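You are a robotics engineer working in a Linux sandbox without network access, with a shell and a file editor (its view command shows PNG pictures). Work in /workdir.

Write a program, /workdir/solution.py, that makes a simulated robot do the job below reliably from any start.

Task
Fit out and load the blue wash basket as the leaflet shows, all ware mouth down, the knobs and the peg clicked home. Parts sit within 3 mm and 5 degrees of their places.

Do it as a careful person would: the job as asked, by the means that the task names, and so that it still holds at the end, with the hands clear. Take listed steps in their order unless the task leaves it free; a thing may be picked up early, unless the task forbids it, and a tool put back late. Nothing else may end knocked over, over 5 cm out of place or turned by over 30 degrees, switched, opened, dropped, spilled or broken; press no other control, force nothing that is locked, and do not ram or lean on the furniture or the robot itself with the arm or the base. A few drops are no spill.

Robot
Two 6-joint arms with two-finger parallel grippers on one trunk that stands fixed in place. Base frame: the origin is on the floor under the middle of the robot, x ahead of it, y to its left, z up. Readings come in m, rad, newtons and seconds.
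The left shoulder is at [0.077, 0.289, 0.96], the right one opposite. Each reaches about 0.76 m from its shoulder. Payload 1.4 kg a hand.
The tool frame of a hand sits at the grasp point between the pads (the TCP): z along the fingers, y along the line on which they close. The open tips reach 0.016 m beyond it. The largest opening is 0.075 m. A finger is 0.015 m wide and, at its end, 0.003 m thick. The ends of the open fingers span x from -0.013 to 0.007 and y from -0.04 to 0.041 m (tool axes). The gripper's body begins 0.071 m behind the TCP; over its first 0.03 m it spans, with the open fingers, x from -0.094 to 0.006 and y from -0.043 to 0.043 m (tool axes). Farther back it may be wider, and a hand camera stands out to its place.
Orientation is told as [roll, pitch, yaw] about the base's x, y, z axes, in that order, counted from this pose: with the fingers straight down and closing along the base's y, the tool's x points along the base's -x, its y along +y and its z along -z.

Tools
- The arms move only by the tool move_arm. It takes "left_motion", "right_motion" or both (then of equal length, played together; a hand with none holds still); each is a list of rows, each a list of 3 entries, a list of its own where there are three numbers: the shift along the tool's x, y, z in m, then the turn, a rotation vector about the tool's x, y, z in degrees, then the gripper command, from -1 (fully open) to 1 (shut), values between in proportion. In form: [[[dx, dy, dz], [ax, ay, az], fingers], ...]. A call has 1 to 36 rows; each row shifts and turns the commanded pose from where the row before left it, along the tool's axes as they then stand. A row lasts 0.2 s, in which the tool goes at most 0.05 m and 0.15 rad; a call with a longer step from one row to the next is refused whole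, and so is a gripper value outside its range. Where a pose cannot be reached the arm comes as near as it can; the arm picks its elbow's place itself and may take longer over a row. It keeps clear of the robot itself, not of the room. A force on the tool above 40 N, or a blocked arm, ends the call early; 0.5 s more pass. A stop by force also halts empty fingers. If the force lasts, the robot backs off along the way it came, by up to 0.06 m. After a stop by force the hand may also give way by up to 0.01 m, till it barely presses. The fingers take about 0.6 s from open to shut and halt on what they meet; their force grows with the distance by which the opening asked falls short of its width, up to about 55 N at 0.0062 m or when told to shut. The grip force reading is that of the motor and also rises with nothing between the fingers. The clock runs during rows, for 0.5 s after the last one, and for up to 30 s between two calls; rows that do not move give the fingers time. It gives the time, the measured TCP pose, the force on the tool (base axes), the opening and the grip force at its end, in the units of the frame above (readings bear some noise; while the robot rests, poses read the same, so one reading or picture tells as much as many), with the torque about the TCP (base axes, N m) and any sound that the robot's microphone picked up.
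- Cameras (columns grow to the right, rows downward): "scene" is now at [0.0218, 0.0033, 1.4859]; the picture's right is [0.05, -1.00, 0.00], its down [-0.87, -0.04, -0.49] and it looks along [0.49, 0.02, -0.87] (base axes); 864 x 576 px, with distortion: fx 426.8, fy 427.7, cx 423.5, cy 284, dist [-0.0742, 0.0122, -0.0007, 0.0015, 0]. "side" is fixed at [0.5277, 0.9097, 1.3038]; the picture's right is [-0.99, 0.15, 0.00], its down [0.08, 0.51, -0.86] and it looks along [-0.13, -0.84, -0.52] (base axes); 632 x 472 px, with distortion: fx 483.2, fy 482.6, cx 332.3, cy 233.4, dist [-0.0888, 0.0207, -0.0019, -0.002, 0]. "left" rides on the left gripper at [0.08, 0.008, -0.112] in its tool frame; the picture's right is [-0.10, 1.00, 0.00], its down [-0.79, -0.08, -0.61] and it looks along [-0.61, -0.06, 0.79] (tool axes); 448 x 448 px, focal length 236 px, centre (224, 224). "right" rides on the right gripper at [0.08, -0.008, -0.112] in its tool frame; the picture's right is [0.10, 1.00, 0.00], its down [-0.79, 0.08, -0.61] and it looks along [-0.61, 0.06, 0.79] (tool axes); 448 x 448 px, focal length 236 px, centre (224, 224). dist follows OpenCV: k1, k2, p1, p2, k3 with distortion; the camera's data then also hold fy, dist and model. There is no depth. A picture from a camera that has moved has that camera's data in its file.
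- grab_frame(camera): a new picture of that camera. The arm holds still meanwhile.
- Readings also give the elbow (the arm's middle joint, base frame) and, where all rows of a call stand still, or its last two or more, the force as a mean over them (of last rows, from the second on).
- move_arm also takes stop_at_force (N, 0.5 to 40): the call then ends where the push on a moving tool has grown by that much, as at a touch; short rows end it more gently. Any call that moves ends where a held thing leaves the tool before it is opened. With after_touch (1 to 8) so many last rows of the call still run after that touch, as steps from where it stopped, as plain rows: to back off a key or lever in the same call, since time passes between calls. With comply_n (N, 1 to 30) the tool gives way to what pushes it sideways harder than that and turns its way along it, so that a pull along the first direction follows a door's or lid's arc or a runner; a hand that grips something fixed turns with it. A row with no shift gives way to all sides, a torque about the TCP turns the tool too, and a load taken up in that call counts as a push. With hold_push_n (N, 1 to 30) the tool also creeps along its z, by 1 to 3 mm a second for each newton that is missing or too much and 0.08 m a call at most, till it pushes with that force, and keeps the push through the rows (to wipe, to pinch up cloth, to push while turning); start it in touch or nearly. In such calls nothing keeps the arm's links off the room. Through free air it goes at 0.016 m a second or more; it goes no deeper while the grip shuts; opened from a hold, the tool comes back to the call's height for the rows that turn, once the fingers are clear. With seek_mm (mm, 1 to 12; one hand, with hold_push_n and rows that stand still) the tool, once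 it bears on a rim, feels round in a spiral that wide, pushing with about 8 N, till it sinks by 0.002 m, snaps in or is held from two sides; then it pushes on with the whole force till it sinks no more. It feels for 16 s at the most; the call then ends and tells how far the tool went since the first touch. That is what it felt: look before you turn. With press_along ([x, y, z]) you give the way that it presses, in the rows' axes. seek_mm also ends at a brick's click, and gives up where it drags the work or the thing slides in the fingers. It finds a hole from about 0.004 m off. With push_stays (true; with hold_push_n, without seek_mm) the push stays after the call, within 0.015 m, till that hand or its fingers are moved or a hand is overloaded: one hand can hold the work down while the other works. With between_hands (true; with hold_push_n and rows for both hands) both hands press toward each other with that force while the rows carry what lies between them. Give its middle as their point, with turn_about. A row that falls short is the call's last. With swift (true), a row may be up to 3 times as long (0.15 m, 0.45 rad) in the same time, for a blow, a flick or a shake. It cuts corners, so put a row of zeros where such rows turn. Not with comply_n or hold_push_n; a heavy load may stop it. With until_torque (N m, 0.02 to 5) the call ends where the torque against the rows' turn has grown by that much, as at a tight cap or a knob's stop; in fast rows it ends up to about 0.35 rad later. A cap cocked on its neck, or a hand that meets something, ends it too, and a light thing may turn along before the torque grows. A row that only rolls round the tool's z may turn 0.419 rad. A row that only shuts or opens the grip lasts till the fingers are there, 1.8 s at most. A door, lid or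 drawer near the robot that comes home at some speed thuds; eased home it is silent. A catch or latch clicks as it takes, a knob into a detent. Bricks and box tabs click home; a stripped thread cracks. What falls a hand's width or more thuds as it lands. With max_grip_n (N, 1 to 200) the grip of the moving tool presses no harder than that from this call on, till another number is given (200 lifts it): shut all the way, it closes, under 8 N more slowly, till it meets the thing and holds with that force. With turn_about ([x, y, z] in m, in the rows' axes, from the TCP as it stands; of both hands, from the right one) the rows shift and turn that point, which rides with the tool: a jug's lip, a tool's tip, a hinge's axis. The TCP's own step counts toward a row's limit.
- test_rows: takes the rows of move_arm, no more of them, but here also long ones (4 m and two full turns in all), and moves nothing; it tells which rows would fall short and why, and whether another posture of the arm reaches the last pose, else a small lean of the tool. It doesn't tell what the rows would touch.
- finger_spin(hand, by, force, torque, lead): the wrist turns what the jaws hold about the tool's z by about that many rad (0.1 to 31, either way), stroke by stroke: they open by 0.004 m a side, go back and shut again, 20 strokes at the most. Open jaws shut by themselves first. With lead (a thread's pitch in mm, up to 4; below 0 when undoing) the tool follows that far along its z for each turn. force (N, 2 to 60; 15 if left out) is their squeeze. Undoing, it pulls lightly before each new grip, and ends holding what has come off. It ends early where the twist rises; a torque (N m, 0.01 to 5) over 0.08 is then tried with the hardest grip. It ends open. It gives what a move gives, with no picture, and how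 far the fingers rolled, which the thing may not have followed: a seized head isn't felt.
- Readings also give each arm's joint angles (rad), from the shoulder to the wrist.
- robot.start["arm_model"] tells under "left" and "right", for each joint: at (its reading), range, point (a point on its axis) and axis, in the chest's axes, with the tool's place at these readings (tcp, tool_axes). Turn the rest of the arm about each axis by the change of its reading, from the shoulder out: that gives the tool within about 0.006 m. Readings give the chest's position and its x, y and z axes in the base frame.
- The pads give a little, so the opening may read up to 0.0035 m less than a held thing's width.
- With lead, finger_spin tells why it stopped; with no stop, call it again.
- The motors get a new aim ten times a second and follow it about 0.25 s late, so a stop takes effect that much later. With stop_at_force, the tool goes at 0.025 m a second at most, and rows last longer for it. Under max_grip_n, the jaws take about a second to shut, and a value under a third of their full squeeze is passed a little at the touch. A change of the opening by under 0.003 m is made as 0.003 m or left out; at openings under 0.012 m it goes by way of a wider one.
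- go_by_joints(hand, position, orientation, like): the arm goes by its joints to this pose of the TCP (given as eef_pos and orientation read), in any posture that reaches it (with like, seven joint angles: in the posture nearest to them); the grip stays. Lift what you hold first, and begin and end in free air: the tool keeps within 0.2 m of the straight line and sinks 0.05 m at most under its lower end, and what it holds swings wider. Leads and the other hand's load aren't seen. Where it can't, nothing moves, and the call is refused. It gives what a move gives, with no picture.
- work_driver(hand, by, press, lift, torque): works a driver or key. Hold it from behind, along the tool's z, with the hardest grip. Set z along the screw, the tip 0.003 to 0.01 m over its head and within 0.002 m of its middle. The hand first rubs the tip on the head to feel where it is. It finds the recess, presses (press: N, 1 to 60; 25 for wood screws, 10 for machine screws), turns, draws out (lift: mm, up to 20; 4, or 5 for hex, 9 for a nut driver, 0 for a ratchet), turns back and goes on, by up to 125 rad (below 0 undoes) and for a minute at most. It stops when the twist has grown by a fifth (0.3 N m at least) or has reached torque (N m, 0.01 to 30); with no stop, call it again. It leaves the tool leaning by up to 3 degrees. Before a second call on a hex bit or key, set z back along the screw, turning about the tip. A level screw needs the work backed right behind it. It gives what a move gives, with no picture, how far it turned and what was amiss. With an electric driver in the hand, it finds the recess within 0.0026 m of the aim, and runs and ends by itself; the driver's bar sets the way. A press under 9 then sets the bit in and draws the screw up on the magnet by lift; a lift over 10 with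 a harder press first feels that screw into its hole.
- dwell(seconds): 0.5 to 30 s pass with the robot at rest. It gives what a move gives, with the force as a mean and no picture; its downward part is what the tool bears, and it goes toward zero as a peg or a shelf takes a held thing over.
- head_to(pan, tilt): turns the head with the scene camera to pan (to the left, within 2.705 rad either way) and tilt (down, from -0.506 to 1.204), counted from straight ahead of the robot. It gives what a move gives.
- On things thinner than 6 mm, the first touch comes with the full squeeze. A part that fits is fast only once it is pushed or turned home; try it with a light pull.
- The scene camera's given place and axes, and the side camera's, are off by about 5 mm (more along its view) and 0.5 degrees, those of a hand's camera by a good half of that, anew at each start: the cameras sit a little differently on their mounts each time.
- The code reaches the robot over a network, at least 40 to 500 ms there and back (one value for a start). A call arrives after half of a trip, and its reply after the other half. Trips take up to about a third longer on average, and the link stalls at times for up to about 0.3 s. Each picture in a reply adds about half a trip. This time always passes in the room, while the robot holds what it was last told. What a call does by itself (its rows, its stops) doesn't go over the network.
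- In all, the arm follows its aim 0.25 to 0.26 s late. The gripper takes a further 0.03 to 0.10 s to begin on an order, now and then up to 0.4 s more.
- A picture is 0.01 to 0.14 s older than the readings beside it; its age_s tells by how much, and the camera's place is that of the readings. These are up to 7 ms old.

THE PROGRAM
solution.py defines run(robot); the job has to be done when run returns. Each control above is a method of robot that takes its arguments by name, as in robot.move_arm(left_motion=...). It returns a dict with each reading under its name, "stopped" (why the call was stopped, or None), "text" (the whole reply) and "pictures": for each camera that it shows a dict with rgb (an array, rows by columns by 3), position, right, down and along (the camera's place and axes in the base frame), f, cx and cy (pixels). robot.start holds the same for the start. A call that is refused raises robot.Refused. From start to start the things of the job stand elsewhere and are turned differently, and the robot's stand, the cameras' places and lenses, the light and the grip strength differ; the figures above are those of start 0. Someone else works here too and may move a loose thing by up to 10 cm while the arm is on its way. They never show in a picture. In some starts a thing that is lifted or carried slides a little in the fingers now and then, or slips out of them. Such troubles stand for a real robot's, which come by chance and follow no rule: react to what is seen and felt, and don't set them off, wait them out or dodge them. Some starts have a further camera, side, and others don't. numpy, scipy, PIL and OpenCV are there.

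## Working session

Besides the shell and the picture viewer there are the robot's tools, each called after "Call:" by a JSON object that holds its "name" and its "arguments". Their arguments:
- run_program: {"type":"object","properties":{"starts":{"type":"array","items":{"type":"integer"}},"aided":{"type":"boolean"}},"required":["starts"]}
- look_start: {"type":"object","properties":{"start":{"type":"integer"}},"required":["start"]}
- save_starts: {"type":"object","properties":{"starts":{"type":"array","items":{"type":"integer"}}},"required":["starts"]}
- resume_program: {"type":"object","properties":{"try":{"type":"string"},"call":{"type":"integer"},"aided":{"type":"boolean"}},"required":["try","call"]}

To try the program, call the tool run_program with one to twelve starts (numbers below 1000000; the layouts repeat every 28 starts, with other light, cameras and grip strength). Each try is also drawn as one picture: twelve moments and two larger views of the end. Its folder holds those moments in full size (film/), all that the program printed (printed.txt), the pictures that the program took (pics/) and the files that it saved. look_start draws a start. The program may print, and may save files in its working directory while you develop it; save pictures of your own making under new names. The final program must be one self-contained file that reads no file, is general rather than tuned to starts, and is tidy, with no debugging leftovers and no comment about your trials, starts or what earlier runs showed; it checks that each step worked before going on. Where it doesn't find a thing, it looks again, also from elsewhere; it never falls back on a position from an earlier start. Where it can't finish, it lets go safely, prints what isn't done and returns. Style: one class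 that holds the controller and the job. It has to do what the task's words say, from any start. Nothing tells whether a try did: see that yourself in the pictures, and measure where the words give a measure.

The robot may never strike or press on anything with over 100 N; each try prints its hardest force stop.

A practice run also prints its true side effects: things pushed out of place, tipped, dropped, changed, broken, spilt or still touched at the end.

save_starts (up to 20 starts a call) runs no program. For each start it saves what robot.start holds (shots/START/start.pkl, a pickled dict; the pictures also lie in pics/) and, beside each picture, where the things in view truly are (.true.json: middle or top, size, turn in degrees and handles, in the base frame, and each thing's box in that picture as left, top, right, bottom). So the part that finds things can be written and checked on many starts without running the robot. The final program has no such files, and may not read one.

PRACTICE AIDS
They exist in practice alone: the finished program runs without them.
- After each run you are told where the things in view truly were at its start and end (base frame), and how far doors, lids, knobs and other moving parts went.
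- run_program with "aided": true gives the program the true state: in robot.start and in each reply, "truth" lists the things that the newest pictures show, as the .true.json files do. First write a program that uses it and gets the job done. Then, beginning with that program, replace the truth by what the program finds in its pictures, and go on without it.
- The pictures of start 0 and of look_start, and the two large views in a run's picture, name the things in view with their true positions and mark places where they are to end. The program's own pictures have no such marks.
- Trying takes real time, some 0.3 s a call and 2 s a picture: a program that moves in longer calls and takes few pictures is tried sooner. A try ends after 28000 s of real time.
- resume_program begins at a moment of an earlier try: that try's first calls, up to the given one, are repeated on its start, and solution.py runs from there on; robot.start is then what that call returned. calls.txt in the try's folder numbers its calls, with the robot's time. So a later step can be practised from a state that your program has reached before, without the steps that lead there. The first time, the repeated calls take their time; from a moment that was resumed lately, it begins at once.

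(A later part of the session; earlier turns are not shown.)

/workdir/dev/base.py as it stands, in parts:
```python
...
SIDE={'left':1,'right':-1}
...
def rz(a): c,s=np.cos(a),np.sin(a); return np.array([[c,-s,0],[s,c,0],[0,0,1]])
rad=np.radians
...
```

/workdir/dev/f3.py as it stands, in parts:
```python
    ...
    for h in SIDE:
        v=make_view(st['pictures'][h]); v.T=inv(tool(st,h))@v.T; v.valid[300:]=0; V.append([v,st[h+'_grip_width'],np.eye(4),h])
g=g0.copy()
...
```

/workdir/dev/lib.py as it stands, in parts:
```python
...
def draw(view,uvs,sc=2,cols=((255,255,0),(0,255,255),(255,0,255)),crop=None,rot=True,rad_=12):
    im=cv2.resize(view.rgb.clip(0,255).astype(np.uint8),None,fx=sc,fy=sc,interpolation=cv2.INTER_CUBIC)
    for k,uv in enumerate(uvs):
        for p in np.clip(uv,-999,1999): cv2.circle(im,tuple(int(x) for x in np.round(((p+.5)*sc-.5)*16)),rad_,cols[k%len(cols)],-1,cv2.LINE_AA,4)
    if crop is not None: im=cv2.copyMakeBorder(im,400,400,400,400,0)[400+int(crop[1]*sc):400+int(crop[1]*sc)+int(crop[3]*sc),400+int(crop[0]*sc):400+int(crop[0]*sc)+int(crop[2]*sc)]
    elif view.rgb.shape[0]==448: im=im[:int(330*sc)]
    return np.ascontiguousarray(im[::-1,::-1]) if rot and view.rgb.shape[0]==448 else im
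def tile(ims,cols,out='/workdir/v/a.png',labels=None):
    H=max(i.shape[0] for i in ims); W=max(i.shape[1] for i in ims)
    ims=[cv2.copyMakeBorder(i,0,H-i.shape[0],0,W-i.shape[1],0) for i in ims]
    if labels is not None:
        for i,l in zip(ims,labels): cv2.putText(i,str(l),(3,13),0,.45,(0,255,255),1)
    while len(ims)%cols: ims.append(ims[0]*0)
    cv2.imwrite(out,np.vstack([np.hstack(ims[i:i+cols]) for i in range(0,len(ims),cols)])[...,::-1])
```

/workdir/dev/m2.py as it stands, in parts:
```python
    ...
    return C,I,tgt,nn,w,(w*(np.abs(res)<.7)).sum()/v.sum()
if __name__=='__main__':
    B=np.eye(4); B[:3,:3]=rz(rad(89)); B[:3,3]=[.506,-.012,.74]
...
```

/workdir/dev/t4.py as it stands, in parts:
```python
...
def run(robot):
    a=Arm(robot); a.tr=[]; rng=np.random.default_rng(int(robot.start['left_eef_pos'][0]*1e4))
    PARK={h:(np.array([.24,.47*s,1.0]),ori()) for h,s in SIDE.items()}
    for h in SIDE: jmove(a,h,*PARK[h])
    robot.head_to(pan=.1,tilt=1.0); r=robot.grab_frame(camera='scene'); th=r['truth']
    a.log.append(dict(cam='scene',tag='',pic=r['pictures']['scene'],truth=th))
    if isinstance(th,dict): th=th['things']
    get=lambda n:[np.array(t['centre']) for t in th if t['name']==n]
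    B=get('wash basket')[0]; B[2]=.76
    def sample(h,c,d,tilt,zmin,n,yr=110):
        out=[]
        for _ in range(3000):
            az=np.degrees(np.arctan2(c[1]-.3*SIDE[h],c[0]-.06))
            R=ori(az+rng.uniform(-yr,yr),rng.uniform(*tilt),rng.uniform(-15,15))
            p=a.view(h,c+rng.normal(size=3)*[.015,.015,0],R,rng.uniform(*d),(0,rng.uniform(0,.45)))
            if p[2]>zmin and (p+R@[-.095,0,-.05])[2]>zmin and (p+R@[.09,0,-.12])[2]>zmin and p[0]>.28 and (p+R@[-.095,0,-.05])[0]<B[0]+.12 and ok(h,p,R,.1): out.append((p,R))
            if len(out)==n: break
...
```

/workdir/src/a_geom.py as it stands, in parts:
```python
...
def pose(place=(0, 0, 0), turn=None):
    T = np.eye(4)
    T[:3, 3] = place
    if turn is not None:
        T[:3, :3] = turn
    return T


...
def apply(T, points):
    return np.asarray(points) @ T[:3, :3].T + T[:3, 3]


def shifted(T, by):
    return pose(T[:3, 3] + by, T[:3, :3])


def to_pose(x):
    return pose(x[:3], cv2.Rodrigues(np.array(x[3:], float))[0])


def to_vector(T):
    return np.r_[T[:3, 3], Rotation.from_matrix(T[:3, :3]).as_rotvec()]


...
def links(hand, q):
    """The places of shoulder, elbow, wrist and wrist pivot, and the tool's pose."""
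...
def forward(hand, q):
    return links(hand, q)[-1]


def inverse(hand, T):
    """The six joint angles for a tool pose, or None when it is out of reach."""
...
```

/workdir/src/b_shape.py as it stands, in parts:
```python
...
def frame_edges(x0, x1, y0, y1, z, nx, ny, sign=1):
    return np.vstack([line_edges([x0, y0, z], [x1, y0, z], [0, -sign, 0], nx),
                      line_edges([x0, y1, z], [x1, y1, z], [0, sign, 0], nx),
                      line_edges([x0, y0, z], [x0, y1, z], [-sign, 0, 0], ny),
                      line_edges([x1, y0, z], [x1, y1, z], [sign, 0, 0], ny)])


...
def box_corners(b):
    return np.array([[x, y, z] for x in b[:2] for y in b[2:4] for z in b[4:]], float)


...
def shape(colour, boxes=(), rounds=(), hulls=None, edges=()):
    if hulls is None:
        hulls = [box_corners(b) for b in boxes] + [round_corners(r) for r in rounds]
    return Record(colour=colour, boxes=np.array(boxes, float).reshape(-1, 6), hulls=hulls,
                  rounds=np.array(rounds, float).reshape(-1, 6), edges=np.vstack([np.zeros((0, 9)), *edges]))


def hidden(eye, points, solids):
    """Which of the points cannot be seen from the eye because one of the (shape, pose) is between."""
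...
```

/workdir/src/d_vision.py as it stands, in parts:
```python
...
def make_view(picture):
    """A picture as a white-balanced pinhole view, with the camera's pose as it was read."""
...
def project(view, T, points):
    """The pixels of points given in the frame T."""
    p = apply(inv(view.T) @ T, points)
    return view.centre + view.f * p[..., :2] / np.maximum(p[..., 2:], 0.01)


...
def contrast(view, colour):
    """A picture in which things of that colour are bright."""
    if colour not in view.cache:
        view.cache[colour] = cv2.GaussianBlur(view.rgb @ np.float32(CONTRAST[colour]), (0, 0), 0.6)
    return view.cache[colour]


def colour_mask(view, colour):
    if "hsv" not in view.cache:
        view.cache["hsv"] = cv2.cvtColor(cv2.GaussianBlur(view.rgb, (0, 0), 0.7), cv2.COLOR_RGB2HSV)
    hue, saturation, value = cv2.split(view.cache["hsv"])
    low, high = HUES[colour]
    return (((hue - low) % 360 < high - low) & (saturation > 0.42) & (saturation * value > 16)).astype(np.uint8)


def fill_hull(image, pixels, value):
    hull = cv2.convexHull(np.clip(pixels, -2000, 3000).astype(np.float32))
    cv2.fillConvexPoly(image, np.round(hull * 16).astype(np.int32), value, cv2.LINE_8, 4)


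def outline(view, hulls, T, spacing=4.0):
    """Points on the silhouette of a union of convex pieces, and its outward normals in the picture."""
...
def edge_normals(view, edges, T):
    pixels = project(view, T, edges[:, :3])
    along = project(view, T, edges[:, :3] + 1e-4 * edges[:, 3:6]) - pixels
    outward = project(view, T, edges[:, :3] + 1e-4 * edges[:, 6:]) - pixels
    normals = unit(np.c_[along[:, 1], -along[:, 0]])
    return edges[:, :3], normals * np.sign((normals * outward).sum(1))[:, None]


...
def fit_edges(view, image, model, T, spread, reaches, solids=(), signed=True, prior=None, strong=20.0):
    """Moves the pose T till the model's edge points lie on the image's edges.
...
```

View /workdir/v/a.png

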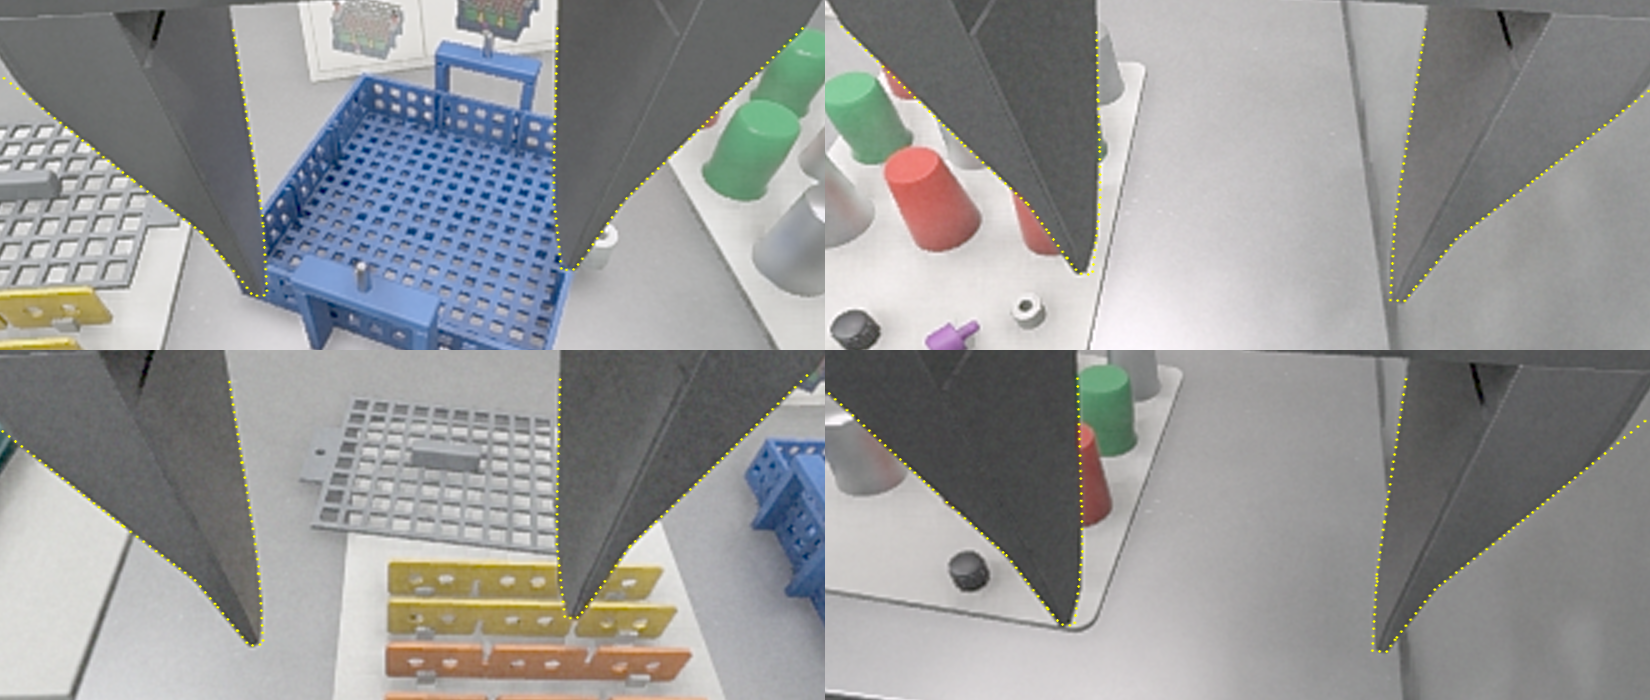

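```bash
cd /workdir; cat > src/c_models.py <<'E'

# ---------------------------------------------------------------- the hand

CAMERA_IN_TOOL = {
    hand: pose([0.0801, 0.0079 * s, -0.1119 - 0.0007 * s], Rotation.from_matrix(
        [[-0.0976 * s, -0.7871, -0.6091], [0.9952, -0.0772 * s, -0.0597 * s], [0, -0.612, 0.7908]]).as_matrix())
    for hand, s in SIDE.items()}
FULL_OPENING = 0.075
# Sections of a finger from the tip up: z, x of the back edge, x of the front edge, thickness.
FINGER = [(0.0169, 0.0035, 0.0036, 0.0034), (0.007, -0.0126, 0.0055, 0.0037), (-0.003, -0.0213, 0.0055, 0.0055),
          (-0.013, -0.0292, 0.0055, 0.0074), (-0.03, -0.043, 0.0055, 0.0148), (-0.061, -0.0716, 0.0055, 0.0275)]


def finger_hulls(opening):
    sections = []
    for z, back, front, thickness in FINGER:
        gap = 0.04 * max(0, 0.007 - z)
        sections.append(np.array([[back, gap, z], [front, thickness, z], [min(front, 0.004), gap, z]]))
    return [(np.vstack(pair) + [0, opening / 2, 0]) * [1, s, 1]
            for s in (1, -1) for pair in zip(sections, sections[1:])]


# ---------------------------------------------------------------- the things
# The basket's frame lies on the table under its middle, x toward a handle, the socket at -y.

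FLOOR, RIM, HANDLE_TOP, STUD_TOP = 0.0075, 0.0455, 0.0785, 0.099
INNER, OUTER, POST, HOLE_PITCH = 0.0975, 0.1015, 0.1115, 0.01322
WALLS = [(INNER, OUTER, -OUTER, OUTER, 0, RIM), (-OUTER, -INNER, -OUTER, OUTER, 0, RIM),
         (-OUTER, OUTER, INNER, OUTER, 0, RIM), (-OUTER, OUTER, -OUTER, -INNER, 0, RIM)]
HANDLES = [(0.1017, 0.1213, -0.04, 0.04, 0, HANDLE_TOP), (-0.1213, -0.1017, -0.04, 0.04, 0, HANDLE_TOP)]
BASKET = shape(
    "blue", WALLS + HANDLES + [(-INNER, INNER, -INNER, INNER, 0, FLOOR)],
    [(POST, 0, 0, STUD_TOP, 0.004, 0.004), (-POST, 0, 0, STUD_TOP, 0.004, 0.004), (0, -POST, 0, RIM, 0.01, 0.01)],
    [box_corners(b) for b in HANDLES + [(-OUTER, OUTER, -OUTER, OUTER, 0.0035, RIM)]],
    [frame_edges(x - 0.0038, x + 0.0038, y - 0.0038, y + 0.0038, FLOOR, 1, 1, -1)
     for x in np.arange(-7, 8) * HOLE_PITCH for y in np.arange(-7, 8) * HOLE_PITCH])
BASKET_TOP_EDGES = np.vstack([frame_edges(-OUTER, OUTER, -OUTER, OUTER, RIM, 40, 40),
                              frame_edges(-INNER, INNER, -INNER, INNER, RIM, 40, 40, -1)]
                             + [frame_edges(*b[:4], HANDLE_TOP, 5, 16) for b in HANDLES])
E
cat > dev/c1.py <<'E'
from lib import *
def handview(e,mount):
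    h=e['cam']; v=make_view(e['pic']); v.read=v.T@inv(CAMERA_IN_TOOL[h]); v.T=v.read@mount; w=e['r'][h+'_grip_width']
    m=np.zeros_like(v.valid)
    for c in finger_hulls(w): fill_hull(m,project(v,v.read,c),1)
    v.valid[cv2.dilate(m,np.ones((7,7)))>0]=0; v.valid[300:]=0
    return v
def mount_of(es):
    out=[]
    for e in es:
        h=e['cam']; v=make_view(e['pic']); v.T=CAMERA_IN_TOOL[h]; v.valid[300:]=0; H=finger_hulls(e['r'][h+'_grip_width'])
        o=fit_edges(v,-40*np.log(8-contrast(v,'dark')),lambda T:outline(v,H,T,3),np.eye(4),[.005]*3+[1e-5]*3,[20,10,5,3,2],strong=8); out.append(o.T[:3,3])
    print('mount',np.median(out,0)*1000,np.std(out,0)*1000)
    return shifted(CAMERA_IN_TOOL[h],-np.median(out,0))
ALL=np.vstack([BASKET.edges,BASKET_TOP_EDGES])
def fit_basket(v,B):
    m=colour_mask(v,'blue'); m=cv2.GaussianBlur(cv2.morphologyEx(m,cv2.MORPH_CLOSE,cv2.getStructuringElement(2,(21,21))).astype(np.float32)*100,(0,0),2)
    sp=[.02]*3+[.08]*3
    o=fit_edges(v,m,lambda T:outline(v,BASKET.hulls,T),B,sp,[48,32,20,12,6])
    img=contrast(v,'blue'); c=o.T
    def own(E):
        def f(T):
            k=~hidden(v.T[:3,3],apply(T,E[:,:3]),[(BASKET,T)]); return edge_normals(v,E[k],T)
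        return f
    o=fit_edges(v,img,own(BASKET_TOP_EDGES),o.T,sp,[6,4,3],prior=B)
    o=fit_edges(v,img,own(ALL),o.T,sp,[4,3,2,2],prior=B); o.c=c
    return o
if __name__=='__main__':
  R={}
  for s in map(int,sys.argv[1:]):
    L=pickle.load(open(f'runs/008_start{s}/log.pkl','rb')); th=L[0]['truth']; b=[t for t in th if t['name']=='wash basket'][0]
    B=pose([*b['centre'][:2],TABLE],rz(rad(b['yaw'])))@pose([0,.01,0]); ims=[]
    for h in SIDE:
        es=[e for e in L if e['cam']==h and e['tag']=='basket']; M=mount_of(es); R[s,h]=[]
        for e in es:
            t=time.time(); v=handview(e,M); o=fit_basket(v,B); true=B@inv(o.T)@v.read; q=inverse(h,v.read); P=rz(-SIDE[h]*q[0])
            if len(sys.argv)==2: print(h,round(o.score,2),int(o.count),np.round((true[:3,3]-v.read[:3,3])@P*1000,1),np.round(np.degrees(Rotation.from_matrix(true[:3,:3]@v.read[:3,:3].T).as_rotvec()@P),1),np.round(q,2),np.round(to_vector(inv(o.c)@o.T)[:3]*1000,1),round(time.time()-t,2))
            R[s,h].append((v.read,true,o.score,o.count,B)); ims.append(draw(v,[o.pixels],1,rad_=6))
    tile(ims[::2],5)
  pickle.dump(R,open('dev/cal.pkl','wb'))
E
OMP_NUM_THREADS=1 python3 dev/c1.py 2
```

```text
mount [ 2.7636  1.5573 -5.857 ] [0.049  0.0172 0.1949]
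left 0.63 756 [-0.7  0.3  0.1] [ 1.2 -0.7 -0.8] [ 0.18  0.72  1.02  1.4   1.32 -1.55] [-0.2 -0.6  0.2] 0.09
left 0.56 521 [-1.3 -0.8 -0.9] [ 0.9 -0.2 -1.1] [ 0.07  0.55  1.44  0.99  1.36 -1.32] [ 0.1 -0.1  1.1] 0.06
left 0.76 892 [0.7 0.5 1.6] [ 1.2  0.5 -0.9] [ 0.52  0.63  1.36  1.    1.75 -1.18] [ 0.1 -0.5 -0.5] 0.07
left 0.63 742 [-1.3 -0.7 -0.7] [ 1.6  0.  -0.9] [ 0.33  0.51  1.64  0.67  1.46 -0.8 ] [-0.2 -0.5 -0.6] 0.09
left 0.73 877 [-0.7  0.9  0.6] [ 1.4  0.4 -0.8] [ 0.46  0.59  1.36  0.98  1.69 -0.31] [ 0.9 -0.4  0.2] 0.07
left 0.71 824 [-1.1 -0.7 -0.6] [ 1.5  0.2 -1. ] [ 0.32  0.59  1.38  0.94  1.5  -0.13] [ 2.3 -0.5  0.7] 0.07
left 0.6 618 [-2.5 -1.1 -2.2] [ 1.6 -0.1 -0.6] [0.19 0.13 2.   0.52 1.39 0.03] [ 0.2 -0.5  0.7] 0.07
left 0.71 809 [-1.   0.6 -0.5] [ 1.   0.6 -0.7] [0.48 0.75 1.21 1.08 1.83 0.8 ] [0.4 0.1 0.1] 0.1
left 0.69 768 [-2.6 -1.6 -1.2] [ 1.3  0.4 -0.9] [0.26 0.28 1.8  0.73 1.6  0.88] [ 0.2 -0.2 -0. ] 0.07
left 0.62 543 [-0.9  0.3 -1.6] [ 1.2  0.5 -0.8] [0.62 0.59 1.49 1.   1.87 1.01] [0.6 0.4 0.8] 0.07
left 0.71 788 [ 0.   0.  -1.6] [ 1.2  0.8 -0.7] [0.62 0.65 1.18 1.19 1.95 1.32] [3.3 1.8 2.6] 0.08
left 0.75 896 [-1.6 -2.1 -1.3] [ 1.2  0.2 -1.1] [0.33 0.64 1.31 1.11 1.53 1.36] [0.5 0.4 0.4] 0.08
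left 0.71 786 [-1.  -2.9 -0.8] [ 0.8 -0.2 -1.2] [0.26 0.87 0.99 1.34 1.6  1.74] [-0.1  0.8  0.3] 0.07
left 0.7 790 [ 0.8 -1.2 -1.1] [ 0.9  0.9 -0.6] [0.58 0.86 1.   1.36 2.14 1.83] [0.5 1.  0.8] 0.07
mount [ 0.0551  1.7319 -0.7651] [0.061  0.028  0.1502]
right 0.62 720 [-11.6 -14.5  -8.4] [ 1.5  5.8 -4.5] [ 0.6   1.01  0.51  1.3   1.15 -1.03] [-0.1  1.   2. ] 0.07
right 0.55 591 [-14.  -10.7  -8. ] [ 1.3  6.3 -4.1] [ 0.55  1.13  0.48  1.21  1.06 -0.9 ] [-0.3  1.1  1.7] 0.07
right 0.57 484 [ -8.9 -13.3  -6.5] [ 1.7  4.1 -5. ] [ 0.74  0.77  1.17  0.92  1.54 -0.34] [2.1 3.1 3.2] 0.06
right 0.63 724 [ -8.6 -11.5  -8. ] [ 2.4  4.5 -4.2] [ 0.73  0.81  1.03  0.83  1.5  -0.32] [0.4 1.4 1.5] 0.08
right 0.6 592 [ -9.1 -14.4 -11.4] [ 3.   3.9 -4.3] [ 0.83  0.55  1.5   0.52  1.61 -0.3 ] [3.1 3.  3.5] 0.07
right 0.63 699 [ -7.1 -10.6  -5.1] [ 1.7  5.1 -4.4] [ 0.64  0.89  0.86  1.06  1.36 -0.2 ] [0.8 1.7 2.2] 0.07
right 0.69 760 [ -7.8 -13.8  -8.9] [ 2.7  4.4 -4.5] [0.75 0.85 1.01 0.8  1.55 0.05] [1.8 1.6 1.9] 0.07
right 0.59 610 [ -6.  -10.5 -10.4] [ 3.1  4.4 -3.9] [0.7  0.55 1.49 0.53 1.52 0.12] [3.5 3.2 3.5] 0.07
right 0.7 756 [ -8.9 -14.8 -10.2] [ 3.   3.1 -4.3] [0.9  0.92 0.91 0.77 1.81 0.13] [2.8 0.5 1.3] 0.08
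right 0.61 520 [ -8.4 -11.7  -8. ] [ 2.2  2.8 -4.4] [0.85 0.81 1.17 0.82 1.83 0.14] [3.9 2.7 3.2] 0.07
right 0.64 623 [ -5.5 -10.3  -6.6] [ 2.2  5.  -4.4] [0.65 0.78 1.21 0.76 1.39 0.16] [2.7 1.6 2.2] 0.07
right 0.58 535 [ -7.6 -15.5  -8.6] [ 2.7  2.8 -4.4] [0.89 0.8  1.15 0.78 1.81 0.86] [0.4 0.2 0.7] 0.07
right 0.61 626 [ -7.5 -16.6  -8.4] [ 2.5  2.  -4.4] [0.93 1.04 0.67 1.07 1.97 1.1 ] [-0.1  0.1  0.5] 0.07
right 0.59 614 [ -7.5 -17.3  -8.8] [ 2.2  1.7 -4.3] [0.97 1.05 0.62 1.18 2.03 1.36] [-0.   0.2  0.5] 0.07
```

```bash
cd /workdir; export OMP_NUM_THREADS=1; python3 dev/c1.py 2 3 7 13 14 21; cat > dev/c2.py <<'E'
from lib import *
from scipy.optimize import least_squares
R=pickle.load(open('dev/cal.pkl','rb'))
def torques(h,q):
    S,E,W,P,T=links(h,q); a=rz(-SIDE[h]*q[0]); C=apply(T,[-.044,0,-.1])
    r=lambda p:(p@a)[0]
    t2=.8*(r(E)-r(S))+.5*(r(W)-r(S))+.7*(r(C)-r(S)); t3=.5*(r(W)-r(E))+.7*(r(C)-r(E)); t4=.7*(r(C)-r(W)); t5=.7*((C-P)@a)[1]*SIDE[h]
    return np.array([0,t2,t3,t4,t5,0])*9.81
def model(h,T,x,kind):
    q=inverse(h,T); d=x[:6].copy()
    if 's' in kind: d[1:5]+=x[6:10]*torques(h,q)[1:5]
    if 'g' in kind: d+=x[10:16]*(q-[.5,.7,1.2,1,1.57,0])
    M=forward(h,q+d)@inv(forward(h,q))@T
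    if 'b' in kind: M=pose([.06,.3*SIDE[h],.96])@to_pose(x[16:22])@pose([-.06,-.3*SIDE[h],-.96])@M
    return M@to_pose(np.r_[x[22:25]*.1,x[25:28]*.1])
for kind in sys.argv[1:]:
  print('==',kind)
  for (s,h),D in R.items():
    D=[d for d in D if d[2]>.35]; B=D[0][4]
    def res(x,raw=False):
        Bx=B@pose(x[28:31]*[.01,.01,.01],rz(x[31]*.1))@inv(B)
        r=np.array([to_vector(inv(model(h,d[0],x,kind))@Bx@d[1]) for d in D])
        if raw: return r
        return np.r_[(r/([.0005]*3+[.002]*3)).ravel(),x/.05]
    o=least_squares(res,np.zeros(32),loss='soft_l1'); r=res(o.x,True); x=o.x
    print(s,h[0],len(D),'rms',np.round(np.sqrt((r**2).mean(0))*([1000]*3+[57.3]*3),2),'off',np.round(np.degrees(x[:6]),1),*(['sag',np.round(np.degrees(x[6:10]),2)] if 's' in kind else []),*(['gain',np.round(x[10:16],3)] if 'g' in kind else []),*(['base',np.round(x[16:22],3)] if 'b' in kind else []),'mnt',np.round(x[22:25]*100,1),'B',np.round(x[28:31]*10,1))
E
python3 dev/c2.py o s
```

```text
mount [ 2.7636  1.5573 -5.857 ] [0.049  0.0172 0.1949]
mount [ 0.0551  1.7319 -0.7651] [0.061  0.028  0.1502]
mount [-3.61    4.9108  5.8462] [2.4051 0.9715 3.8862]
mount [-3.1371 -1.2255  3.8391] [0.0996 0.0507 0.1554]
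mount [-0.102   0.6435  2.3077] [0.0731 0.0328 0.3036]
mount [0.3437 0.0832 3.5977] [0.0618 0.0189 0.1879]
mount [-1.3671  0.3906 -2.2278] [0.0443 0.015  0.1432]
mount [-4.1675  0.0322  2.2218] [0.1383 0.0641 0.3148]
mount [-2.7138 -2.6996 -0.0388] [0.113  0.0559 0.328 ]
mount [-1.5726 -1.1649 -0.8232] [0.0768 0.0321 0.2543]
mount [ 2.1231 -0.2222 -0.535 ] [0.0722 0.0562 0.3258]
mount [0.7997 1.9465 3.9959] [0.1219 0.0553 0.4337]
== o
2 l 14 rms [0.52 0.49 0.74 0.19 0.15 0.16] off [ 0.5 -0.4  0.5 -0.   1.  -1.4] mnt [ 1.  -0.2  1. ] B [ 1.5 -0.3 -0.2]
2 r 14 rms [1.13 1.41 0.54 0.09 0.09 0.13] off [-1.7  1.2 -1.8  4.2 -0.6  4.7] mnt [1.  1.4 3.6] B [ 2.1  0.6 -0. ]
3 l 14 rms [0.78 0.7  0.73 0.13 0.13 0.13] off [ 0.5 -0.4  0.8 -1.1  1.3 -0.7] mnt [ 1.9  0.1 -2.8] B [ 0.6 -0.1  0.2]
3 r 14 rms [0.71 0.94 0.73 0.15 0.12 0.14] off [-0.2 -0.4  1.3  0.6 -0.3 -1.3] mnt [ 0.2 -0.1 -0.3] B [-4.4 -0.3 -0.1]
7 l 14 rms [0.7  0.87 0.77 0.13 0.15 0.14] off [ 1.3 -0.2  0.7  2.6  2.7  2.5] mnt [ 0.7 -0.3  0.8] B [-14.9   1.    0. ]
7 r 13 rms [0.58 1.08 0.6  0.08 0.06 0.13] off [-0.6  0.3 -0.2  1.9 -0.1  0.6] mnt [ 1.5 -0.8  3. ] B [-3.5 -0.4 -0.2]
13 l 14 rms [0.51 0.86 0.56 0.11 0.11 0.13] off [-0.2 -0.6  1.5 -1.9 -0.5  1.2] mnt [ 0.3  0.2 -1.1] B [ 0.6 -0.8  0. ]
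13 r 11 rms [1.08 0.92 0.79 0.11 0.13 0.14] off [ 0.7 -0.7  1.5 -2.3  1.6 -1. ] mnt [ 0.5  0.2 -1.3] B [0.6 0.1 0.3]
14 l 14 rms [1.03 0.7  0.78 0.13 0.1  0.19] off [ 0.3  0.  -0.2 -3.4  0.4  0.1] mnt [ 1.5 -0.2 -0.2] B [14.8 -0.1  0.2]
14 r 14 rms [1.05 0.99 1.06 0.11 0.09 0.15] off [-1.1  0.1  0.4  0.1 -2.  -0.6] mnt [ 1.5  0.  -0.1] B [0.2 0.2 0. ]
21 l 14 rms [1.14 0.89 1.03 0.13 0.12 0.15] off [-0.3 -0.7  1.3 -3.2 -0.4  1. ] mnt [ 1.1 -0.1 -1.2] B [-10.    0.4   0.1]
21 r 14 rms [1.33 1.01 1.19 0.11 0.15 0.15] off [ 0.1  0.6 -0.6  5.4  1.4 -1.9] mnt [ 1.1 -1.1  3.3] B [15.3  1.4  0.1]
== s
2 l 14 rms [0.53 0.4  0.66 0.17 0.15 0.14] off [ 0.4 -0.5  1.1  0.1  1.  -1.5] sag [ 0.04 -0.32  1.25  0.64] mnt [1.1 0.  2.1] B [ 0.4 -0.2  0. ]
2 r 14 rms [1.   1.4  0.47 0.08 0.1  0.14] off [-1.7  1.6 -0.6  4.1 -0.6  4.7] sag [-0.05 -0.44  1.31 -0.56] mnt [1.1 1.3 4.5] B [ 2.1  0.6 -0.1]
3 l 14 rms [0.77 0.72 0.73 0.11 0.13 0.12] off [ 0.5 -0.4  0.5 -1.   1.3 -0.7] sag [ 0.01  0.08  0.34 -0.14] mnt [ 1.9  0.1 -2.3] B [ 0.7 -0.1  0.2]
3 r 14 rms [0.66 0.96 0.75 0.14 0.11 0.14] off [-0.2 -1.  -0.   0.7 -0.3 -1.4] sag [ 0.05  0.45  0.21 -0.55] mnt [ 0.3 -0.1  1.1] B [-4.9 -0.4 -0.1]
7 l 14 rms [0.73 0.8  0.77 0.09 0.13 0.14] off [ 1.1  0.8 -0.5  2.7  2.7  2.5] sag [-0.09  0.12  0.77  0.74] mnt [ 0.6 -0.5  1.1] B [-12.1   0.8  -0.1]
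7 r 13 rms [0.47 1.05 0.61 0.08 0.08 0.14] off [-0.7  0.7 -0.1  1.7 -0.2  0.6] sag [-0.04 -0.13  1.02  0.05] mnt [ 1.6 -0.8  3.3] B [-2.9 -0.4 -0.2]
13 l 14 rms [0.54 0.88 0.41 0.11 0.1  0.14] off [-0.3 -1.2  0.7 -1.8 -0.6  1.1] sag [0.09 0.24 0.54 0.23] mnt [ 0.5  0.1 -0.3] B [ 0.4 -0.5  0.2]
13 r 11 rms [1.   0.94 0.77 0.13 0.14 0.14] off [ 0.7 -0.8  0.4 -2.2  1.6 -1. ] sag [-0.    0.38 -0.3  -0.52] mnt [ 0.2  0.1 -1.1] B [0.5 0.1 0.2]
14 l 14 rms [1.   0.72 0.71 0.14 0.09 0.19] off [ 0.4 -0.6  0.5 -3.4  0.4  0.1] sag [ 0.07 -0.2   0.7  -0.21] mnt [ 1.7 -0.2  0.8] B [14.3 -0.1  0.4]
14 r 14 rms [0.97 1.02 1.1  0.11 0.07 0.15] off [-1.1 -0.2 -1.7  0.1 -2.  -0.6] sag [ 0.04  0.63  0.27 -0.36] mnt [ 1.4 -0.2  0.4] B [0.1 0.1 0. ]
21 l 14 rms [1.09 0.9  0.97 0.12 0.1  0.15] off [-0.3 -1.1  3.6 -3.5 -0.4  1. ] sag [ 0.05 -0.73  0.8   0.38] mnt [ 1.1 -0.2 -1.4] B [-9.8  0.4  0.2]
21 r 14 rms [1.25 1.04 1.03 0.1  0.22 0.15] off [ 0.   2.1 -0.4  5.5  1.3 -1.9] sag [-0.13 -0.31  0.63  0.34] mnt [ 1.1 -0.9  2.7] B [13.7  1.  -0. ]
```

```bash
cd /workdir; export OMP_NUM_THREADS=1; cat > dev/c3.py <<'E'
from lib import *
from scipy.optimize import least_squares
R=pickle.load(open('dev/cal.pkl','rb'))
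def model(h,T,x,kind):
    q=inverse(h,T); d=x[:6].copy(); s=SIDE[h]
    if 'g' in kind: d=d+x[6:12]*(q-[.5,.7,1.2,1,1.57,0])*.3
    if 'h' in kind: d=d+x[6:12]*np.sin(q)*.3+x[27:33]*np.cos(q)*.3
    if 'k' in kind: d=d+x[6:12]*D_*.1
    M=forward(h,q+d)@inv(forward(h,q))@T
    if 'w' in kind: M=shifted(M,x[12:15]*.3)
    if 'p' in kind: M=shifted(M,rz(-s*q[0])@x[15:18]*.3)
    if 'r' in kind: M=M@pose(rz(s*q[5])@x[18:21]*.3)
    if 'c' in kind: M=shifted(M,-x[18]*10*(forward(h,q+d*[0,0,0,1,1,1])[:3,3]-forward(h,q)[:3,3]))
    return M@to_pose(np.r_[x[21:24]*.05,x[24:27]*.1])
for kind in sys.argv[1:]:
  print('==',kind); tot=[]
  for (s,h),D in R.items():
    D=[d for d in D if d[2]>.35]; B=D[0][4]; Q=np.array([inverse(h,d[0]) for d in D]); dirs=np.sign(np.diff(Q,axis=0,prepend=Q[:1]))
    def res(x,raw=False):
        global D_
        Bx=B@pose(x[33:36]*[.01,.01,.01],rz(x[36]*.1))@inv(B); r=[]
        for d,D_ in zip(D,dirs): r.append(to_vector(inv(model(h,d[0],x,kind))@Bx@d[1]))
        r=np.array(r)
        if raw: return r
        return np.r_[(r/([.0005]*3+[.002]*3)).ravel(),x/.05]
    o=least_squares(res,np.zeros(37)); r=res(o.x,True); x=o.x; tot.append(np.sqrt((r**2).mean(0))*([1000]*3+[57.3]*3))
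    if kind[-1]=='v': print(s,h[0],'rms',np.round(tot[-1],2),'off',np.round(np.degrees(x[:6]),1),*[(k,np.round(x[i:j]*m,1)) for k,i,j,m in(('g',6,12,30),('k',6,12,5.7),('w',12,15,300),('p',15,18,300),('r',18,21,300),('c',18,19,10)) if k in kind],'mnt',np.round(x[21:24]*50,1))
  print(np.round(np.mean(tot,0),2))
E
python3 dev/c3.py o w p r c wg wk pk
```

```text
== o
[0.96 1.1  0.91 0.13 0.12 0.15]
== w
[0.79 0.85 0.76 0.12 0.12 0.14]
== p
[0.86 0.9  0.78 0.12 0.11 0.14]
== r
[0.85 0.9  0.89 0.12 0.11 0.14]
== c
[0.87 0.95 0.95 0.13 0.11 0.14]
== wg
[0.73 0.79 0.69 0.1  0.12 0.13]
== wk
[0.51 0.49 0.59 0.11 0.11 0.08]
== pk
[0.6  0.54 0.61 0.11 0.11 0.08]
```

```bash
cd /workdir; export OMP_NUM_THREADS=1; python3 dev/c3.py wkv wkg wkr wkp wkh
```

```text
== wkv
2 l rms [0.27 0.31 0.6  0.16 0.15 0.07] off [-0.4 -0.1  0.3 -0.2  1.  -1.4] ('k', array([-0.2, -0. , -0.1, -0.1, -0. , -0.1])) ('w', array([-1.7, -6.4, -1.8])) mnt [ 0.5 -0.  -2. ]
2 r rms [0.86 0.95 0.32 0.08 0.09 0.04] off [-0.4  0.6 -1.7  4.7 -0.6  4.8] ('k', array([-0.2, -0.1, -0.1, -0.1, -0.1, -0.1])) ('w', array([13.8, -7.2, -7. ])) mnt [0.7 0.8 0.2]
3 l rms [0.38 0.42 0.6  0.12 0.12 0.09] off [-0.1 -0.1 -0.1 -0.5  1.3 -0.6] ('k', array([-0.1, -0. ,  0. , -0. , -0. , -0.1])) ('w', array([-4.2, -4.1, -3.2])) mnt [ 1.5  0.1 -4.2]
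3 r rms [0.56 0.39 0.48 0.12 0.13 0.08] off [ 0.2 -0.5  1.5  0.5 -0.2 -1.2] ('k', array([-0.1, -0.1, -0.1, -0. , -0.1, -0. ])) ('w', array([ 8.2, -2.6, -0.8])) mnt [ 0.3  0.2 -2.1]
7 l rms [0.33 0.29 0.48 0.1  0.09 0.04] off [ 0.8 -0.3  0.6  2.8  2.7  2.6] ('k', array([-0.2, -0.1,  0. , -0. , -0. , -0.2])) ('w', array([14.5, -0.5, -3.4])) mnt [ 0.5 -0.3 -1.7]
7 r rms [0.27 0.21 0.36 0.07 0.05 0.05] off [-0.3  0.2  0.3  1.5 -0.1  1. ] ('k', array([-0.2, -0. , -0. , -0. , -0.1, -0.1])) ('w', array([ 7.1, -0.2, -1.4])) mnt [ 0.5 -0.2 -0.1]
13 l rms [0.38 0.27 0.3  0.11 0.11 0.05] off [-0.  -0.   0.2 -1.2 -0.6  1.2] ('k', array([-0.1,  0. ,  0. , -0. ,  0. , -0. ])) ('w', array([-2.9,  3.5, -1.7])) mnt [ 0.2 -0.6 -0.9]
13 r rms [0.57 0.46 0.64 0.09 0.13 0.12] off [-0.1 -0.4  0.9 -2.   1.7 -1. ] ('k', array([-0.1, -0.1, -0.1, -0. , -0. , -0.1])) ('w', array([-8.7,  5.7, -2.8])) mnt [-0.5 -0.5 -3.5]
14 l rms [0.5  0.51 0.63 0.1  0.09 0.09] off [-0.1  0.6 -0.9 -3.3  0.5  0.3] ('k', array([-0.2, -0.1, -0. , -0. , -0. , -0.2])) ('w', array([-18.4,   0. ,  -1.3])) mnt [ 0.6 -0.5 -2.4]
14 r rms [0.66 0.68 0.86 0.12 0.1  0.09] off [-0.9  0.6  0.1 -0.1 -2.  -0.4] ('k', array([-0.1,  0. ,  0.2,  0.2, -0. , -0.1])) ('w', array([-0.8, -2.3,  1.6])) mnt [ 0.9 -0.1 -0.6]
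21 l rms [0.67 0.65 1.11 0.11 0.13 0.08] off [-0.1 -0.2  0.5 -3.  -0.4  1.2] ('k', array([-0.1,  0. , -0.1, -0.1, -0. , -0.2])) ('w', array([-10.5,   3.8,  -1.1])) mnt [ 0.6 -0.2 -2.5]
21 r rms [0.68 0.78 0.74 0.09 0.14 0.1 ] off [-0.2  0.3 -1.3  6.4  1.3 -1.9] ('k', array([-0.2, -0. ,  0.1,  0. , -0.1, -0.1])) ('w', array([15.3,  3.4, -8.4])) mnt [ 0.8 -0.6  0.3]
[0.51 0.49 0.59 0.11 0.11 0.08]
== wkg
[0.52 0.5  0.59 0.1  0.11 0.09]
== wkr
[0.4  0.47 0.39 0.11 0.11 0.08]
== wkp
[0.48 0.43 0.57 0.1  0.11 0.07]
== wkh
[0.47 0.47 0.56 0.09 0.1  0.07]
```

```bash
cd /workdir; export OMP_NUM_THREADS=1; cat > dev/c4.py <<'E'
from lib import *
for s in (2,3,7,13,14,21):
    tr=pickle.load(open(f'runs/008_start{s}/tr.pkl','rb'))
    for h in SIDE:
        t=[e for e in tr if e[0]==h]; C=np.array([inverse(h,pose(e[1],e[2])) for e in t]); M=np.array([inverse(h,pose(e[3],e[4])) for e in t])
        E=np.degrees(C-M); d=np.degrees(np.diff(M,axis=0,prepend=M[:1]))
        big=[i for i in range(1,29,2)]
        f=[];o=[];sd=[]
        for j in range(6):
            k=[i for i in big if abs(d[i,j])>3]; A=np.c_[np.sign(d[k,j]),np.ones(len(k))]; x=np.linalg.lstsq(A,E[np.array(k)+1,j],rcond=None)[0]; f.append(x[0]); o.append(x[1]); sd.append(np.std(A@x-E[np.array(k)+1,j]))
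        print(s,h[0],'fric',np.round(f,2),'bias',np.round(o,2),'sd',np.round(sd,2),'settle',np.round(np.abs(d[2:29:2]).max(0),2))
        if s==3 and h=='left' or s==14 and h=='right':
            for i in range(len(t)-16,len(t)-1): print('  dc',np.round(np.degrees(C[i]-C[i-1]),2),'dm',np.round(d[i],2),'e',np.round(E[i],2),t[i][5])
E
python3 dev/c4.py
```

```text
2 l fric [0.2  0.82 0.65 0.65 0.38 0.54] bias [ 0.52 -1.02  0.5   0.44 -0.49  0.32] sd [0.13 0.31 0.67 0.51 0.18 0.17] settle [0.2  0.4  0.71 0.31 0.28 0.18]
2 r fric [0.21 0.71 0.8  0.67 0.47 0.41] bias [ 1.16 -0.2  -0.07  0.16 -0.1  -0.01] sd [0.08 0.57 0.47 0.48 0.07 0.12] settle [0.23 0.49 1.13 0.37 0.12 0.16]
3 l fric [0.16 0.92 0.64 0.51 0.47 0.44] bias [-0.01 -0.11  0.01  0.03  0.09 -0.15] sd [0.09 0.19 0.39 0.27 0.14 0.09] settle [0.19 0.25 0.48 0.23 0.18 0.24]
  dc [ 28.99 -13.43   1.66  43.48   0.15  -3.06] dm [ 28.71 -11.83   0.61  42.77  -0.22  -3.06] e [ 0.07 -0.59 -0.01  0.74  0.08 -0.62] [1.6, -1.7, -0.3]
  dc [-0.16  0.22  0.19 -0.66  0.28 -1.07] dm [-0.09 -0.06  0.42 -0.36 -0.   -1.18] e [-0.   -0.31 -0.24  0.44  0.36 -0.51] [0.7, -0.1, 0.1]
  dc [-0.52 -0.29  0.1  -1.39 -0.2   0.52] dm [-0.25  0.09 -0.12 -0.39 -0.01  0.04] e [-0.28 -0.69 -0.02 -0.56  0.18 -0.03] [-0.1, -0.1, -1.1]
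  dc [ 1.77 -0.49  0.19  0.15 -0.57 -0.08] dm [ 1.14 -0.12  0.06 -0.11 -0.25 -0.01] e [ 0.36 -1.06  0.11 -0.3  -0.14 -0.1 ] [1.5, -1.3, 0.5]
  dc [-1.    0.46  0.56  1.11  0.53 -0.95] dm [-0.32 -0.17  0.53  0.21  0.15 -0.77] e [-0.32 -0.43  0.14  0.6   0.24 -0.27] [1.3, -0.5, 0.6]
  dc [ 0.77  0.42 -0.34 -0.68 -0.8   0.29] dm [ 0.36  0.08 -0.08  0.1  -0.08  0.19] e [ 0.09 -0.09 -0.12 -0.18 -0.48 -0.17] [0.3, 0.1, -0.7]
  dc [ 0.94 -0.27  0.44 -0.01 -0.44 -0.15] dm [ 0.89 -0.07  0.23 -0.3  -0.61 -0.14] e [ 0.14 -0.29  0.09  0.12 -0.31 -0.18] [0.8, 0.2, -0.3]
  dc [-0.39  0.72 -0.22  0.45 -0.34 -0.27] dm [-0.19  0.08 -0.04  0.16 -0.4  -0.07] e [-0.07  0.35 -0.09  0.41 -0.25 -0.38] [-1.2, -0.3, 0.2]
  dc [ 0.9  -0.99 -1.11 -0.63 -0.11 -0.24] dm [ 0.65 -0.08 -0.45 -0.12 -0.02 -0.04] e [ 0.18 -0.57 -0.74 -0.11 -0.34 -0.59] [0.7, 0.1, -0.8]
  dc [-0.22  0.3  -0.3  -0.43  1.42 -0.19] dm [-0.07  0.02  0.01 -0.65  0.56 -0.25] e [ 0.04 -0.28 -1.05  0.12  0.53 -0.53] [1.2, -0.2, 0.5]
  dc [ 0.48 -0.66 -0.25  0.21 -0.2   0.31] dm [ 0.37 -0.2  -0.37  0.06  0.06  0.02] e [ 0.15 -0.73 -0.93  0.27  0.27 -0.25] [-0.9, 0.1, 0.2]
  dc [-0.5   0.44  0.17  0.31 -0.37 -0.59] dm [-0.26 -0.   -0.09  0.06 -0.19 -0.55] e [-0.09 -0.29 -0.67  0.52  0.09 -0.3 ] [0.9, 0.4, 0.0]
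  dc [ 0.31 -1.42  0.04  0.35 -0.31 -0.43] dm [ 0.27 -1.22  0.07  0.15 -0.03 -0.32] e [-0.05 -0.5  -0.7   0.71 -0.2  -0.41] [1.6, 0.6, -0.4]
  dc [-0.33  0.13  0.7  -0.31  1.53  0.46] dm [-0.24 -0.02  0.1  -0.02  0.81  0.04] e [-0.13 -0.34 -0.11  0.42  0.53  0.01] [1.6, -0.1, 0.6]
  dc [ 1.2  -0.28  0.23  0.73 -0.27 -0.59] dm [ 0.94 -0.02  0.05  0.63  0.03 -0.25] e [ 0.13 -0.6   0.07  0.53  0.23 -0.32] [0.0, -0.2, 0.6]
3 r fric [0.14 0.8  0.51 0.55 0.5  0.5 ] bias [ 0.05 -0.18  0.16 -0.07 -0.03 -0.04] sd [0.1  0.34 0.63 0.31 0.16 0.12] settle [0.24 1.03 1.93 1.11 0.22 0.14]
7 l fric [0.36 0.79 0.69 0.52 0.56 0.26] bias [ 0.07 -0.04 -0.23  0.24  0.09  0.19] sd [0.08 0.27 0.41 0.33 0.18 0.16] settle [0.11 0.08 0.21 0.47 0.15 0.12]
7 r fric [0.21 0.93 0.73 0.64 0.41 0.38] bias [ 0.35  0.31 -1.06  0.85 -0.59  0.38] sd [0.07 0.54 0.92 0.61 0.12 0.13] settle [0.15 0.18 0.43 0.2  0.11 0.11]
13 l fric [0.24 0.7  0.59 0.49 0.47 0.33] bias [-0.02 -0.21  0.15 -0.14 -0.09  0.09] sd [0.14 0.16 0.29 0.24 0.11 0.16] settle [0.1  0.25 0.2  0.14 0.2  0.12]
13 r fric [0.23 0.95 0.69 0.33 0.63 0.47] bias [ 0.69  0.12 -1.31  1.22 -0.61  0.55] sd [0.2  0.36 0.84 0.65 0.27 0.13] settle [0.2  0.2  0.43 0.46 0.16 0.14]
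14 l fric [0.17 0.93 0.57 0.3  0.45 0.29] bias [ 0.05 -0.17 -0.03 -0.04  0.02  0.17] sd [0.08 0.28 0.81 0.5  0.1  0.15] settle [0.23 0.17 0.45 0.19 0.14 0.13]
14 r fric [0.14 0.9  0.74 0.49 0.34 0.45] bias [-0.12  0.26 -0.42  0.09 -0.04 -0.07] sd [0.08 0.28 0.51 0.28 0.12 0.14] settle [0.22 0.19 0.48 0.41 0.12 0.08]
  dc [ 6.28 -4.17 -8.7   5.14 -4.23 54.68] dm [ 6.29 -2.96 -7.67  4.63 -3.55 54.75] e [ 0.16 -0.66 -0.23 -0.15 -0.38  0.28] [0.5, 0.1, -0.3]
  dc [-1.21  1.12  0.11 -0.7   0.61  0.92] dm [-0.63  0.01  0.07 -0.57  0.12  0.86] e [-0.42  0.45 -0.19 -0.27  0.11  0.34] [0.7, 0.3, 0.5]
  dc [-0.1  -1.47  0.57  1.84  1.37 -0.14] dm [-0.17 -0.32  0.18  1.02  1.07 -0.05] e [-0.35 -0.69  0.19  0.54  0.41  0.25] [1.9, 0.4, 0.9]
  dc [-0.38 -1.36 -0.24  0.46  0.26 -0.16] dm [-0.25 -1.22 -0.09  0.94  0.4   0.04] e [-0.47 -0.84  0.04  0.06  0.28  0.06] [0.2, 1.0, -0.2]
  dc [-0.61  0.02 -0.66  1.09 -0.06  0.65] dm [-0.87 -0.24 -0.1   0.94 -0.06  0.56] e [-0.22 -0.58 -0.52  0.21  0.27  0.14] [0.0, 0.0, -0.6]
  dc [ 0.25  0.05 -0.32 -0.72  0.09  0.97] dm [ 0.09  0.09 -0.54 -0.1   0.03  0.66] e [-0.06 -0.61 -0.3  -0.4   0.33  0.45] [0.1, 0.0, -0.9]
  dc [ 0.13 -1.81 -0.49  0.37  0.79 -1.91] dm [-0.04 -1.57 -0.57  0.05  0.58 -1.24] e [ 0.11 -0.84 -0.22 -0.08  0.55 -0.22] [0.5, -0.3, 0.5]
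  dc [ 0.31 -0.51 -1.43  0.04  0.31 -0.25] dm [ 0.26 -0.51 -1.41  0.23  0.52  0.08] e [ 0.16 -0.85 -0.23 -0.27  0.33 -0.55] [0.3, 0.7, -1.3]
  dc [-0.25 -0.49 -1.3  -0.22  0.61  1.19] dm [-0.22 -0.42 -1.41 -0.16  0.67  0.66] e [ 0.13 -0.92 -0.12 -0.34  0.27 -0.02] [1.1, 0.8, -0.1]
  dc [-1.22  0.19  0.58  0.96 -0.85 -0.54] dm [-0.79 -0.01 -0.07  0.89 -0.44 -0.31] e [-0.3  -0.72  0.52 -0.27 -0.14 -0.24] [-0.6, -0.4, 0.6]
  dc [-0.34  0.76 -0.13  1.2  -1.65  0.52] dm [-0.22 -0.01  0.06  0.96 -1.33  0.42] e [-0.42  0.05  0.33 -0.03 -0.46 -0.14] [2.1, -0.7, -0.5]
  dc [-0.6   0.33 -0.05  0.1  -0.55 -0.56] dm [-0.69 -0.02  0.12  0.2  -0.58 -0.23] e [-0.33  0.4   0.15 -0.13 -0.43 -0.47] [-1.2, -0.2, -0.3]
  dc [ 0.91 -0.98 -0.55 -0.41 -0.08 -0.38] dm [ 0.31 -0.1  -0.01 -0.34 -0.13 -0.44] e [ 0.27 -0.48 -0.38 -0.2  -0.38 -0.4 ] [-1.4, 0.4, -0.3]
  dc [0.74 0.12 0.32 0.98 0.55 0.74] dm [ 0.77 -0.   -0.    0.14  0.03  0.15] e [ 0.24 -0.35 -0.06  0.65  0.14  0.19] [0.3, -1.1, 0.1]
  dc [-0.71 -0.01  0.25 -0.8   0.16 -1.05] dm [-0.21 -0.01  0.05  0.25  0.01 -0.6 ] e [-0.27 -0.35  0.14 -0.4   0.29 -0.26] [-0.3, -0.3, -0.5]
21 l fric [0.19 0.99 0.87 0.55 0.42 0.4 ] bias [-0.06  0.11 -0.37  0.04  0.05  0.  ] sd [0.07 0.36 0.61 0.45 0.15 0.12] settle [0.18 0.22 0.3  0.18 0.18 0.1 ]
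21 r fric [0.29 1.01 0.81 0.75 0.46 0.47] bias [ 0.05 -0.02 -0.42  0.22  0.16  0.01] sd [0.07 0.25 0.59 0.39 0.12 0.13] settle [0.18 0.2  0.92 0.39 0.2  0.24]
```

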